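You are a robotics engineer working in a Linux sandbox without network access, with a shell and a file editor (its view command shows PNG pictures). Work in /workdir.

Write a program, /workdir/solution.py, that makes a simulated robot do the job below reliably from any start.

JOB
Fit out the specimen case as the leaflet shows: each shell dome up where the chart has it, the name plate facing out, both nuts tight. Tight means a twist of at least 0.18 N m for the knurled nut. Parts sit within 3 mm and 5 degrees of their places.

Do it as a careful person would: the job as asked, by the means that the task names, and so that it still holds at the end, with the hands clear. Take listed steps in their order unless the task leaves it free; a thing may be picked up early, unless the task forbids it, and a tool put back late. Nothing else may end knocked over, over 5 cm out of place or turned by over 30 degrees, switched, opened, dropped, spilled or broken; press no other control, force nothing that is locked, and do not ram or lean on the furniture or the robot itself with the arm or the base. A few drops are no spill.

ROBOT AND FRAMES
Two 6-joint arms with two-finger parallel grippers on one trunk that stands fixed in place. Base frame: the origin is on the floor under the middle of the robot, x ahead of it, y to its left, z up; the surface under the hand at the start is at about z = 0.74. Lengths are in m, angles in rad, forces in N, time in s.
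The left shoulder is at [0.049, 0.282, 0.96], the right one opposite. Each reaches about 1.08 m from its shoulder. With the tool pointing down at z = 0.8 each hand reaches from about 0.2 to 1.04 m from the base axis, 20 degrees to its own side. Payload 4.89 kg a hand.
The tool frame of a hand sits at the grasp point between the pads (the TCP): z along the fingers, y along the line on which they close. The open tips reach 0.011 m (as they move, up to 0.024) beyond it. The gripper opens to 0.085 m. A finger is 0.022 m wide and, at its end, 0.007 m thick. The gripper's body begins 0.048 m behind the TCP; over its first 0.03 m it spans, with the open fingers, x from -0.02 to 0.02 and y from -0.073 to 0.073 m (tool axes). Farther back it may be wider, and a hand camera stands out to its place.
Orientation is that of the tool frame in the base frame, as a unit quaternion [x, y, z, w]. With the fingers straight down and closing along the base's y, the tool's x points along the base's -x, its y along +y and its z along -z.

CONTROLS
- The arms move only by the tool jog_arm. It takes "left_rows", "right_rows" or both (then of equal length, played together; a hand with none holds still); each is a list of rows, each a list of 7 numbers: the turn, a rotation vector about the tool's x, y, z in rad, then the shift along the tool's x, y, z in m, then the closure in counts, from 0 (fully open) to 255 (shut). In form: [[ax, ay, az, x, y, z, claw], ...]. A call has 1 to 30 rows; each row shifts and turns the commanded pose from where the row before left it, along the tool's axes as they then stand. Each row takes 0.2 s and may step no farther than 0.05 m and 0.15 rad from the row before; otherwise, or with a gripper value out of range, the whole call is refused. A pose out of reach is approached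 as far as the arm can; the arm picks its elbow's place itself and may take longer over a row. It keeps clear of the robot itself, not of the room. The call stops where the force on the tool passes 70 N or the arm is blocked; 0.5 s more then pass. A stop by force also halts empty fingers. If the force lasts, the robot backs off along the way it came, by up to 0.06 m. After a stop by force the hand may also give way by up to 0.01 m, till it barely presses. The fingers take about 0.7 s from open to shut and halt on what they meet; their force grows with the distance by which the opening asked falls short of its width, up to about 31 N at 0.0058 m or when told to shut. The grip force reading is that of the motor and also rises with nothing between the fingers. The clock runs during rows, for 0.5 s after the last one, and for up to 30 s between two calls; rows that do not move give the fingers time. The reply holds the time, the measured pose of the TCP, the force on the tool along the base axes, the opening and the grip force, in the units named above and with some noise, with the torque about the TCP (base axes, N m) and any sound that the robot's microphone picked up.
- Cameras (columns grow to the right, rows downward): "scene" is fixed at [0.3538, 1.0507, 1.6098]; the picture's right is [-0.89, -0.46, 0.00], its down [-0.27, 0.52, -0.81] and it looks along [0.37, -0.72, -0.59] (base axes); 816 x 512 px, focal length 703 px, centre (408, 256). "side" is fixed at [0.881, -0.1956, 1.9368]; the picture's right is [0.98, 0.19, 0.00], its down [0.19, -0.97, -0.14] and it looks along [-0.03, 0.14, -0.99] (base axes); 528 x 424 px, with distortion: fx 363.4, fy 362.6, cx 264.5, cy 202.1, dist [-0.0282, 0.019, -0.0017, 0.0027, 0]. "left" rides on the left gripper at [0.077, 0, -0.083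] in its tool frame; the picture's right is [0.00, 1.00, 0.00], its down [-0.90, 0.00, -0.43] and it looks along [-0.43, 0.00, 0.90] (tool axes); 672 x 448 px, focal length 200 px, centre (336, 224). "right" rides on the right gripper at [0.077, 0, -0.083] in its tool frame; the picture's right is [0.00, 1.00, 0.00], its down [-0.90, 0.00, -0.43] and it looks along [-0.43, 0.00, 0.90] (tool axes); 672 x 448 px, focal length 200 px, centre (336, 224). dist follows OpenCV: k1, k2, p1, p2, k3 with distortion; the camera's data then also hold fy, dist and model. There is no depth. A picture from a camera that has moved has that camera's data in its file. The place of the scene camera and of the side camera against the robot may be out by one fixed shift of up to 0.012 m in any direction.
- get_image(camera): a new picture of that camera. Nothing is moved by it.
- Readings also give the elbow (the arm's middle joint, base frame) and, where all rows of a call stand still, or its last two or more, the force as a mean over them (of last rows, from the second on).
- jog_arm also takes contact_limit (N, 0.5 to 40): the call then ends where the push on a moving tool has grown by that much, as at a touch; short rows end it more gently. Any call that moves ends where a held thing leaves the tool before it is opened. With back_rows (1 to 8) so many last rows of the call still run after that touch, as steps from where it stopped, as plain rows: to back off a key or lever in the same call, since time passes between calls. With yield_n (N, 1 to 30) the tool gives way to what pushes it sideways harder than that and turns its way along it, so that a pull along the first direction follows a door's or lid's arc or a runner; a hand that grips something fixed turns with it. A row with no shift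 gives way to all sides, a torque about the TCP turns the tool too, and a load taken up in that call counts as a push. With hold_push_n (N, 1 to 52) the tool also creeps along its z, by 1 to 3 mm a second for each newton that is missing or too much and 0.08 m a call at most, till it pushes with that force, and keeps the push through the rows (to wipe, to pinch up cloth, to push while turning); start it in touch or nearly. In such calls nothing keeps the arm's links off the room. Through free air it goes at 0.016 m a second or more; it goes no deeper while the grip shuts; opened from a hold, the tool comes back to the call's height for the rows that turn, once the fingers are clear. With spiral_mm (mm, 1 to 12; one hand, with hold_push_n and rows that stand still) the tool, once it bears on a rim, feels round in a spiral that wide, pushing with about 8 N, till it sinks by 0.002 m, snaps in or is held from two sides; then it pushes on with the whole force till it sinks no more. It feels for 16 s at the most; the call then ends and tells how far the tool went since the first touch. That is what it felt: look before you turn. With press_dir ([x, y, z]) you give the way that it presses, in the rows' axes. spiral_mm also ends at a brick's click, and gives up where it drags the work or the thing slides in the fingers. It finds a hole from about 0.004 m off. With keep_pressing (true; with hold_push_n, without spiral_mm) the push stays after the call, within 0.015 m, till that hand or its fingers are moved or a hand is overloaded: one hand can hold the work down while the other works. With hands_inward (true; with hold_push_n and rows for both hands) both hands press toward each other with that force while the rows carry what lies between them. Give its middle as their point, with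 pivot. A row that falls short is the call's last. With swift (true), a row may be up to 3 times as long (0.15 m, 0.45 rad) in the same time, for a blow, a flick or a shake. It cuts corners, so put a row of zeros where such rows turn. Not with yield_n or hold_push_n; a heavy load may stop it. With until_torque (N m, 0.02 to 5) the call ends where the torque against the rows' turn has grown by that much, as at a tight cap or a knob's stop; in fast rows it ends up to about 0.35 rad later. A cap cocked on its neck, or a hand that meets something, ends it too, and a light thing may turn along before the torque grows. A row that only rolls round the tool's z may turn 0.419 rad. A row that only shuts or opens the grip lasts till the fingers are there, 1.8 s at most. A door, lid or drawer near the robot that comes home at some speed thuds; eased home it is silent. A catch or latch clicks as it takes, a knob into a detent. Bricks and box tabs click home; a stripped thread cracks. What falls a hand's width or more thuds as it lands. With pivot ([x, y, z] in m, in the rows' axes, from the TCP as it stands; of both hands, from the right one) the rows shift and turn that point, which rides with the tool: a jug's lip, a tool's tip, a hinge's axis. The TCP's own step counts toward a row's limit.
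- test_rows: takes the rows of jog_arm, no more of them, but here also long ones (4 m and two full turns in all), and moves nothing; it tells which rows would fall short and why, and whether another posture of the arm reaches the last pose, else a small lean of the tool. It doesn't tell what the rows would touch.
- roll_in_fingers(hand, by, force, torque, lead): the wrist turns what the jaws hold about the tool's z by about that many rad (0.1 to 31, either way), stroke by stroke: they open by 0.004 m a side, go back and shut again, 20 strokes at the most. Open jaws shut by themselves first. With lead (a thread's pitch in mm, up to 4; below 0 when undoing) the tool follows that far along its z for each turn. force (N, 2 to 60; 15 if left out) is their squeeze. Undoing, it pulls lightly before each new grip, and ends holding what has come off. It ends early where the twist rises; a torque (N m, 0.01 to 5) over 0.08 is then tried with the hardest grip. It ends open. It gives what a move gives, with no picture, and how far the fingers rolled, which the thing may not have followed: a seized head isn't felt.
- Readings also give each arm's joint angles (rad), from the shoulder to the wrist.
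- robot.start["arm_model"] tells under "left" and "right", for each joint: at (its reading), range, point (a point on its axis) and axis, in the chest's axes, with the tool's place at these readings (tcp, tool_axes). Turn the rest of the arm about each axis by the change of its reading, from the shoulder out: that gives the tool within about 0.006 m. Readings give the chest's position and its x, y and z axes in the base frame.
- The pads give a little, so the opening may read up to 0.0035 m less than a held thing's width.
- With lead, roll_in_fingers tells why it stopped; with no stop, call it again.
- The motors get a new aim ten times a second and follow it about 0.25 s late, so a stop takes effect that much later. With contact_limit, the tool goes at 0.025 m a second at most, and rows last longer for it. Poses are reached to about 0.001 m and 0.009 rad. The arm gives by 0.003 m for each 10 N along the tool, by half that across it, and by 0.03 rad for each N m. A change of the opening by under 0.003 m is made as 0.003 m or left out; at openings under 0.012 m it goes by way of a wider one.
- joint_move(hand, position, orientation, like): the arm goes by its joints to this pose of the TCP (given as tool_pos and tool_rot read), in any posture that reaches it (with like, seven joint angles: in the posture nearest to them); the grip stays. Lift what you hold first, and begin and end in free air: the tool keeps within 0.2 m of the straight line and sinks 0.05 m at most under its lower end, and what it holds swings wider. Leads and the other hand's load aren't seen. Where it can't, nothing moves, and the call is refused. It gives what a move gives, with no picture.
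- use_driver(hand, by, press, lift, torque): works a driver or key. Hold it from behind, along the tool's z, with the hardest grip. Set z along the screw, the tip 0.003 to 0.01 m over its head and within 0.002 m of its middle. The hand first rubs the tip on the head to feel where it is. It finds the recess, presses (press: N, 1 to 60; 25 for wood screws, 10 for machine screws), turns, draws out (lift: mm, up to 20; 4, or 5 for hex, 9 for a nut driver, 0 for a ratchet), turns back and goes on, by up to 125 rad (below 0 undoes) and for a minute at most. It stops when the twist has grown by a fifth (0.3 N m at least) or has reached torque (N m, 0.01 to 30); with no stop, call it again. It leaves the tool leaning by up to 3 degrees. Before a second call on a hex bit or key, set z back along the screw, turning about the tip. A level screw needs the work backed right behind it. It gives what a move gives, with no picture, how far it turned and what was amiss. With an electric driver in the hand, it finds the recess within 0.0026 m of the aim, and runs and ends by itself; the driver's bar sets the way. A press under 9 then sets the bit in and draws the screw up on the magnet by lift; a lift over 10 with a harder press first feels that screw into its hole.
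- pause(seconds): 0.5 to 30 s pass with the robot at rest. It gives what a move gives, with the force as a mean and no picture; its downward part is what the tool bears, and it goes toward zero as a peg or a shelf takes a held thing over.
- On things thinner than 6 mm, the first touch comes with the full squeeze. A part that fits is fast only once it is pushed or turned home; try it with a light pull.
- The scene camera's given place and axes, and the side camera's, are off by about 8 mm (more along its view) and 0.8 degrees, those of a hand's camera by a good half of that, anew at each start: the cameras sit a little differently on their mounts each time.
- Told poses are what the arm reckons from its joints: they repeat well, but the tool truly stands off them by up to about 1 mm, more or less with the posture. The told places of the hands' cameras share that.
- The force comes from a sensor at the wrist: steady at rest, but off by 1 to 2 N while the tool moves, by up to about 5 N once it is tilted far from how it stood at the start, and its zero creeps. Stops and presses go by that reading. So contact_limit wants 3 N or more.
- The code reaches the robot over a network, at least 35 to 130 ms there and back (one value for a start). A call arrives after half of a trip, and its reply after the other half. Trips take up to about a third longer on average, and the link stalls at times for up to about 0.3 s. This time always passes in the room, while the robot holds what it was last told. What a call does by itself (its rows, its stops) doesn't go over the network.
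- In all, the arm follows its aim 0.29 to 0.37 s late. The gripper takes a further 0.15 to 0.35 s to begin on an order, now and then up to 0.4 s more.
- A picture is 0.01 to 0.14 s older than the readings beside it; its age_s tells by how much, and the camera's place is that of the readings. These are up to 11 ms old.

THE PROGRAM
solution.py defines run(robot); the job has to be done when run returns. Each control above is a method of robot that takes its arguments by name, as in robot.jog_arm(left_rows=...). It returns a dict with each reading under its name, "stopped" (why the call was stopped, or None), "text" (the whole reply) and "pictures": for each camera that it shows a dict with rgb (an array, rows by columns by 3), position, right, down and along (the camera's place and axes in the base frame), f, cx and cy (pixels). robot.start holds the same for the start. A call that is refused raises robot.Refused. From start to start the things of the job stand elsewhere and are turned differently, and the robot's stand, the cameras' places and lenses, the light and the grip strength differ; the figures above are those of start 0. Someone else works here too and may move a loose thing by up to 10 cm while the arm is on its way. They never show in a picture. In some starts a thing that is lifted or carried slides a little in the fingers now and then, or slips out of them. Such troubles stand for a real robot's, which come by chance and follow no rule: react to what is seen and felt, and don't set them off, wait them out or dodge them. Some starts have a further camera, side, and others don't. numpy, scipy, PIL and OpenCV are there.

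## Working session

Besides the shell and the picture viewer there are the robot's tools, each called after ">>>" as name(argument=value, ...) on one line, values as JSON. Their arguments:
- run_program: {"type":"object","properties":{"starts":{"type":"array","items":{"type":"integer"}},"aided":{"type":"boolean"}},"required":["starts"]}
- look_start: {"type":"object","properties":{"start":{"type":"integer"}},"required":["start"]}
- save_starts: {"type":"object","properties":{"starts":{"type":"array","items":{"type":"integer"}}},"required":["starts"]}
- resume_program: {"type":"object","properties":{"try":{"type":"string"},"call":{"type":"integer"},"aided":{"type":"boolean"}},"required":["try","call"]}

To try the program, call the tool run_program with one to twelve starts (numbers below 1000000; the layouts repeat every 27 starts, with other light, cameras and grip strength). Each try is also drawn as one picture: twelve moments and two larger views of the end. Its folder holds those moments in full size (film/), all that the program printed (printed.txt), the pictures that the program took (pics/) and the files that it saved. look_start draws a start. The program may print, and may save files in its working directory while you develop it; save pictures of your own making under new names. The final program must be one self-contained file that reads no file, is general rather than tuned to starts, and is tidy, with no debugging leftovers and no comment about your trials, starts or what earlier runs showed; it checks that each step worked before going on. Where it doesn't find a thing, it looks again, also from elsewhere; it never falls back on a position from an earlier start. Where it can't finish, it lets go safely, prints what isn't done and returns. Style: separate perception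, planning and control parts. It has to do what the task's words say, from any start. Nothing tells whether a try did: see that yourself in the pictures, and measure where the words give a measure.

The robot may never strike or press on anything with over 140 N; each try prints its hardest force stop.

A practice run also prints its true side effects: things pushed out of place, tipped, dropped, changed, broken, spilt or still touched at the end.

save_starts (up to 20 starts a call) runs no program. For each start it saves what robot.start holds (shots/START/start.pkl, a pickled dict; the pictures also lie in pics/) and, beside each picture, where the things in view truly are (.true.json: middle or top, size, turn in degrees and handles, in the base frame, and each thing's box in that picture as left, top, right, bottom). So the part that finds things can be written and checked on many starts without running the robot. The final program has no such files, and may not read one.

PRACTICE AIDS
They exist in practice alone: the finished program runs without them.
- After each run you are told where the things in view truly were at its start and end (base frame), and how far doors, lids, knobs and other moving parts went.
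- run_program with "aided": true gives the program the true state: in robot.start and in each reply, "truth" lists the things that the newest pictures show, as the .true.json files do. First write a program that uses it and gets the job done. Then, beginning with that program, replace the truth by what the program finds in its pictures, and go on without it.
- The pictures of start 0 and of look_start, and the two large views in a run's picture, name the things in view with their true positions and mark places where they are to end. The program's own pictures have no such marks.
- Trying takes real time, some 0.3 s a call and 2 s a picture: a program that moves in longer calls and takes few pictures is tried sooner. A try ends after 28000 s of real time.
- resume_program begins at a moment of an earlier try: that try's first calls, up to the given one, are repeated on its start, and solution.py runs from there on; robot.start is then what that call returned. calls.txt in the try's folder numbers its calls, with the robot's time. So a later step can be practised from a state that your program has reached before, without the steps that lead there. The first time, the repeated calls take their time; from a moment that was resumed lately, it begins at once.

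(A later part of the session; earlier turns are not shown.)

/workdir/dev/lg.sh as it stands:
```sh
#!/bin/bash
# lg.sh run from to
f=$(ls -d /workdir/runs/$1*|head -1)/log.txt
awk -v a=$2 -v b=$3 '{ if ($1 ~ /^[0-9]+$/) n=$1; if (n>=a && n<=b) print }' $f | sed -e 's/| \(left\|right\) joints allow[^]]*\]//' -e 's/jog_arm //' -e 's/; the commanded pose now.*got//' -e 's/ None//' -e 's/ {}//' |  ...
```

```bash
cd /workdir/dev; ./lg.sh 035_start202 183 205 170 | grep -v "^[0-9]* get_image" | cut -c1-150; ./lg.sh 035_start205 376 398 170 | cut -c1-150
```

```text
183 left 12 t 371.0 [0.965, 0.3148, 0.822] [0.003, 1.0, 0.001, 0.0] F [-0.1, -0.4, -0.3] M [0.03, -0.01, 0.01] gap 0.0853 0.0 
   # sight wedge clam 0.02 (959.5 258.8 740.0 yaw 100.00) 0.67 in case (-368.4 232.7 0.0 yaw -167.26) 
185 left 5 t 373.3 [0.9662, 0.27, 0.852] [0.004, 1.0, 0.001, 0.025] F [0.3, 0.3, -0.3] M [-0.05, 0.04, 0.0] gap 0.0853 0.1 
   # sight wedge clam 0.02 (961.9 255.6 740.0 yaw 106.00) 0.89 in case (-365.4 235.2 0.0 yaw -161.26) 
187 left 4 t 376.2 [0.966, 0.2556, 0.7902] [-0.038, 0.999, 0.002, 0.025] F [0.2, -0.1, -0.3] M [0.0, 0.02, 0.02] gap 0.0551 0.0 
188 left 14 {'contact_limit': 3} t 379.7 [0.9659, 0.2557, 0.7605] [-0.038, 0.999, 0.002, 0.025] F [-0.4, 0.4, 0.1] M [-0.06, -0.04, 0.01] gap 0.0551 0
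   # down width 43.50 opening 55.50 room 6.00 high 0.52 yaw 4.67
189 left 1 t 380.6 [0.9658, 0.2557, 0.7635] [-0.038, 0.999, 0.002, 0.025] F [-0.3, 0.6, -0.9] M [-0.1, -0.06, 0.0] gap 0.0551 0.1 
190 left 1 t 383.2 [0.9674, 0.2563, 0.7759] [-0.037, 0.999, 0.003, 0.03] F [0.1, 1.8, 18.5] M [0.06, 0.11, -0.06] gap 0.0 16.9 
191 left 1 t 385.5 [0.9673, 0.2563, 0.7762] [-0.037, 0.999, 0.003, 0.03] F [-0.2, 0.4, -1.0] M [-0.08, -0.01, 0.02] gap 0.0081 0.1 
   #! placing the wedge clam: the left hand missed its grip
192 left 2 t 386.6 [0.966, 0.2556, 0.8174] [-0.037, 0.999, 0.001, 0.026] F [-0.2, -0.2, -0.8] M [0.02, -0.03, 0.02] gap 0.0081 0.0 
193 right 1 t 387.5 [0.5602, -0.5008, 0.98] [0.001, 1.0, 0.001, -0.001] F [0.3, 0.1, 0.0] M [0.0, 0.03, 0.06] gap 0.0853 0.1 
194 left 9 t 390.0 [0.744, 0.1439, 0.8213] [0.0, 1.0, -0.001, 0.001] F [0.3, 0.8, 0.0] M [-0.12, 0.05, 0.02] gap 0.0848 0.1 
   # sight cushion star 0.02 (662.2 139.8 740.0 yaw 52.00) 0.91 in case (-235.4 -58.6 0.0 yaw 144.74) TRUE (-236.6 -57.8 0.0 yaw 144.74) tilt 0
196 left 5 t 392.0 [0.6617, 0.138, 0.7902] [0.017, 1.0, 0.003, -0.001] F [-0.1, 0.3, -0.9] M [-0.04, -0.01, 0.03] gap 0.0508 0.1 
197 left 14 {'contact_limit': 3} t 395.5 [0.6614, 0.1378, 0.7609] [0.017, 1.0, 0.002, -0.001] F [-0.2, 0.0, 0.8] M [0.03, -0.01, 0.02] gap 0.0508 0.1 
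   # down width 39.48 opening 51.48 room 6.00 high 0.66 yaw -2.00
198 left 1 t 396.4 [0.6614, 0.1379, 0.763] [0.017, 1.0, 0.003, -0.001] F [0.9, -0.2, -0.5] M [0.03, 0.14, 0.03] gap 0.0508 0.1 
199 left 1 t 398.3 [0.6614, 0.1379, 0.7631] [0.017, 1.0, 0.003, -0.001] F [0.5, -0.1, -0.3] M [0.01, 0.07, 0.02] gap 0.0397 26.6 
   # gap 39.70
200 left 28 t 404.6 [0.8048, -0.1029, 0.8087] [-0.392, 0.92, 0.0, -0.001] F [0.4, -0.1, -0.9] M [0.01, 0.08, 0.01] gap 0.0397 26.4 
201 left 11 t 407.5 [0.6705, -0.1625, 0.8094] [-0.392, 0.92, 0.0, -0.001] F [0.5, 0.2, -0.3] M [-0.01, 0.08, 0.02] gap 0.0397 26.7 
   # refit case False (708.8 -99.1 739.6 yaw -92.40) 0.88 155 moved 1.19
203 left 1 t 408.5 [0.6709, -0.1635, 0.8045] [-0.396, 0.918, 0.0, -0.001] F [0.3, -0.2, -0.8] M [0.03, 0.07, 0.03] gap 0.0397 26.5 
204 left 16 {'contact_limit': 3} t 412.3 [0.6712, -0.1642, 0.771] [-0.396, 0.918, 0.0, -0.001] F [-0.8, -0.2, 0.8] M [0.02, -0.12, 0.02] gap 0.0397 26
   # put 3.89 39.70
205 left 1 t 413.6 [0.6712, -0.1642, 0.771] [-0.396, 0.918, 0.0, -0.001] F [-0.9, -0.2, 0.0] M [0.03, -0.13, 0.03] gap 0.0443 0.0 
376 get_image left
   # sight young paua 0.02 (861.2 237.6 740.0 yaw 148.00) 1.28 in case (-347.8 127.8 0.0 yaw -120.79) TRUE (-347.2 128.6 0.0 yaw 59.21) tilt 0
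377 left 6 t 767.4 [0.8614, 0.2369, 0.7914] [0.277, 0.961, -0.003, 0.003] F [0.6, -1.0, 0.2] M [0.17, 0.08, 0.02] gap 0.0461 0.1 
378 left 14 {'contact_limit': 3} t 771.0 [0.862, 0.2365, 0.7618] [0.277, 0.961, -0.002, 0.002] F [0.9, -1.4, 0.9] M [0.22, 0.1, 0.02] gap 0.0461 0.4 s
   # down width 34.00 opening 46.00 room 6.00 high 0.52 yaw -32.00
379 left 1 t 772.2 [0.8619, 0.2366, 0.7631] [0.277, 0.961, -0.003, 0.003] F [0.4, -1.2, 0.1] M [0.19, 0.05, 0.01] gap 0.0461 0.2 
380 left 1 t 774.3 [0.8619, 0.2366, 0.7634] [0.277, 0.961, -0.002, 0.003] F [0.6, -1.3, 0.2] M [0.21, 0.05, 0.01] gap 0.0336 39.1 
   # gap 33.60
381 left 1 t 775.7 [0.8619, 0.2366, 0.7634] [0.277, 0.961, -0.002, 0.003] F [0.6, -1.0, -0.1] M [0.15, 0.07, 0.0] gap 0.038 0.0 
382 left 1 t 776.7 [0.8616, 0.2363, 0.768] [0.277, 0.961, -0.002, 0.003] F [0.4, -1.4, 0.1] M [0.21, 0.05, 0.0] gap 0.038 0.1 
383 left 1 t 778.3 [0.8632, 0.2363, 0.7775] [0.277, 0.961, 0.002, 0.004] F [-1.6, -1.2, 16.1] M [0.23, 0.2, 0.02] gap 0.0 28.8 
384 left 1 t 780.4 [0.8633, 0.2363, 0.7773] [0.277, 0.961, 0.002, 0.004] F [0.6, -1.3, 1.7] M [0.18, 0.04, 0.01] gap 0.0081 0.1 
   #! placing the young paua: the left hand missed its grip
385 left 2 t 781.5 [0.8613, 0.2369, 0.821] [0.277, 0.961, -0.001, 0.001] F [1.0, -1.1, 0.3] M [0.18, 0.14, 0.0] gap 0.0081 0.1 
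386 right 1 t 782.5 [0.5621, -0.5007, 0.9807] [-0.002, 1.0, -0.002, -0.001] F [0.3, -0.8, 0.0] M [0.12, 0.04, 0.02] gap 0.0853 0.0 
387 left 7 t 784.7 [0.9371, 0.2366, 0.8212] [0.001, 1.0, -0.001, 0.0] F [0.2, -0.8, 0.4] M [0.12, 0.02, 0.02] gap 0.0853 0.0 
388 get_image left
   # sight young paua 0.02 (860.9 234.0 740.0 yaw 147.00) 1.29 in case (-344.2 127.6 0.0 yaw -121.79) TRUE (-345.2 127.7 0.0 yaw 59.21) tilt 0
389 left 7 t 787.7 [0.8604, 0.2337, 0.7913] [0.285, 0.959, -0.002, 0.002] F [0.8, -1.0, 0.3] M [0.15, 0.12, 0.02] gap 0.0464 0.0 
390 left 14 {'contact_limit': 3} t 791.2 [0.8607, 0.2341, 0.7618] [0.284, 0.959, -0.001, 0.001] F [1.0, -1.2, 1.3] M [0.17, 0.13, 0.02] gap 0.0464 0.0
   # down width 34.00 opening 46.00 room 6.00 high 0.32 yaw -33.00
391 left 1 t 792.2 [0.8607, 0.234, 0.7632] [0.284, 0.959, -0.001, 0.001] F [0.7, -1.2, 0.4] M [0.18, 0.08, 0.02] gap 0.0464 0.0 
392 left 1 t 794.5 [0.8607, 0.234, 0.7634] [0.284, 0.959, -0.001, 0.001] F [0.9, -1.2, 0.2] M [0.19, 0.11, 0.01] gap 0.0336 38.4 
   # gap 33.60
393 left 1 t 795.9 [0.8607, 0.234, 0.7634] [0.284, 0.959, -0.001, 0.001] F [0.8, -1.2, 0.1] M [0.17, 0.09, 0.01] gap 0.038 0.0 
394 left 1 t 796.9 [0.8605, 0.2338, 0.7678] [0.284, 0.959, -0.001, 0.001] F [0.4, -0.7, -0.5] M [0.1, 0.05, 0.01] gap 0.038 0.1 
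395 left 1 t 798.3 [0.862, 0.234, 0.7775] [0.284, 0.959, 0.001, 0.004] F [-0.7, -0.8, 16.6] M [0.21, 0.17, 0.04] gap 0.0 29.2 
396 left 1 t 800.4 [0.8621, 0.2339, 0.7773] [0.284, 0.959, 0.001, 0.005] F [0.6, -1.2, 1.5] M [0.14, 0.04, 0.0] gap 0.0081 0.1 
   #! placing the young paua: the left hand missed its grip
397 left 2 t 801.6 [0.8604, 0.2342, 0.8209] [0.284, 0.959, 0.0, 0.0] F [0.4, -1.6, 0.1] M [0.23, 0.05, 0.0] gap 0.0081 0.0 
398 right 1 t 802.6 [0.5621, -0.5007, 0.9807] [-0.002, 1.0, -0.002, -0.001] F [0.0, -1.0, 0.0] M [0.15, 0.01, 0.02] gap 0.0853 0.2 
```

```bash
cd /workdir/dev; wc -l src/*
```

```text
    86 src/a_base.py
   194 src/b_things.py
   401 src/c_see.py
   166 src/d_shells.py
    86 src/d_tumbled.py
   367 src/e_plan.py
   146 src/f_ctl.py
   792 src/g_job.py
    91 src/z_debug.py
  2329 total
```

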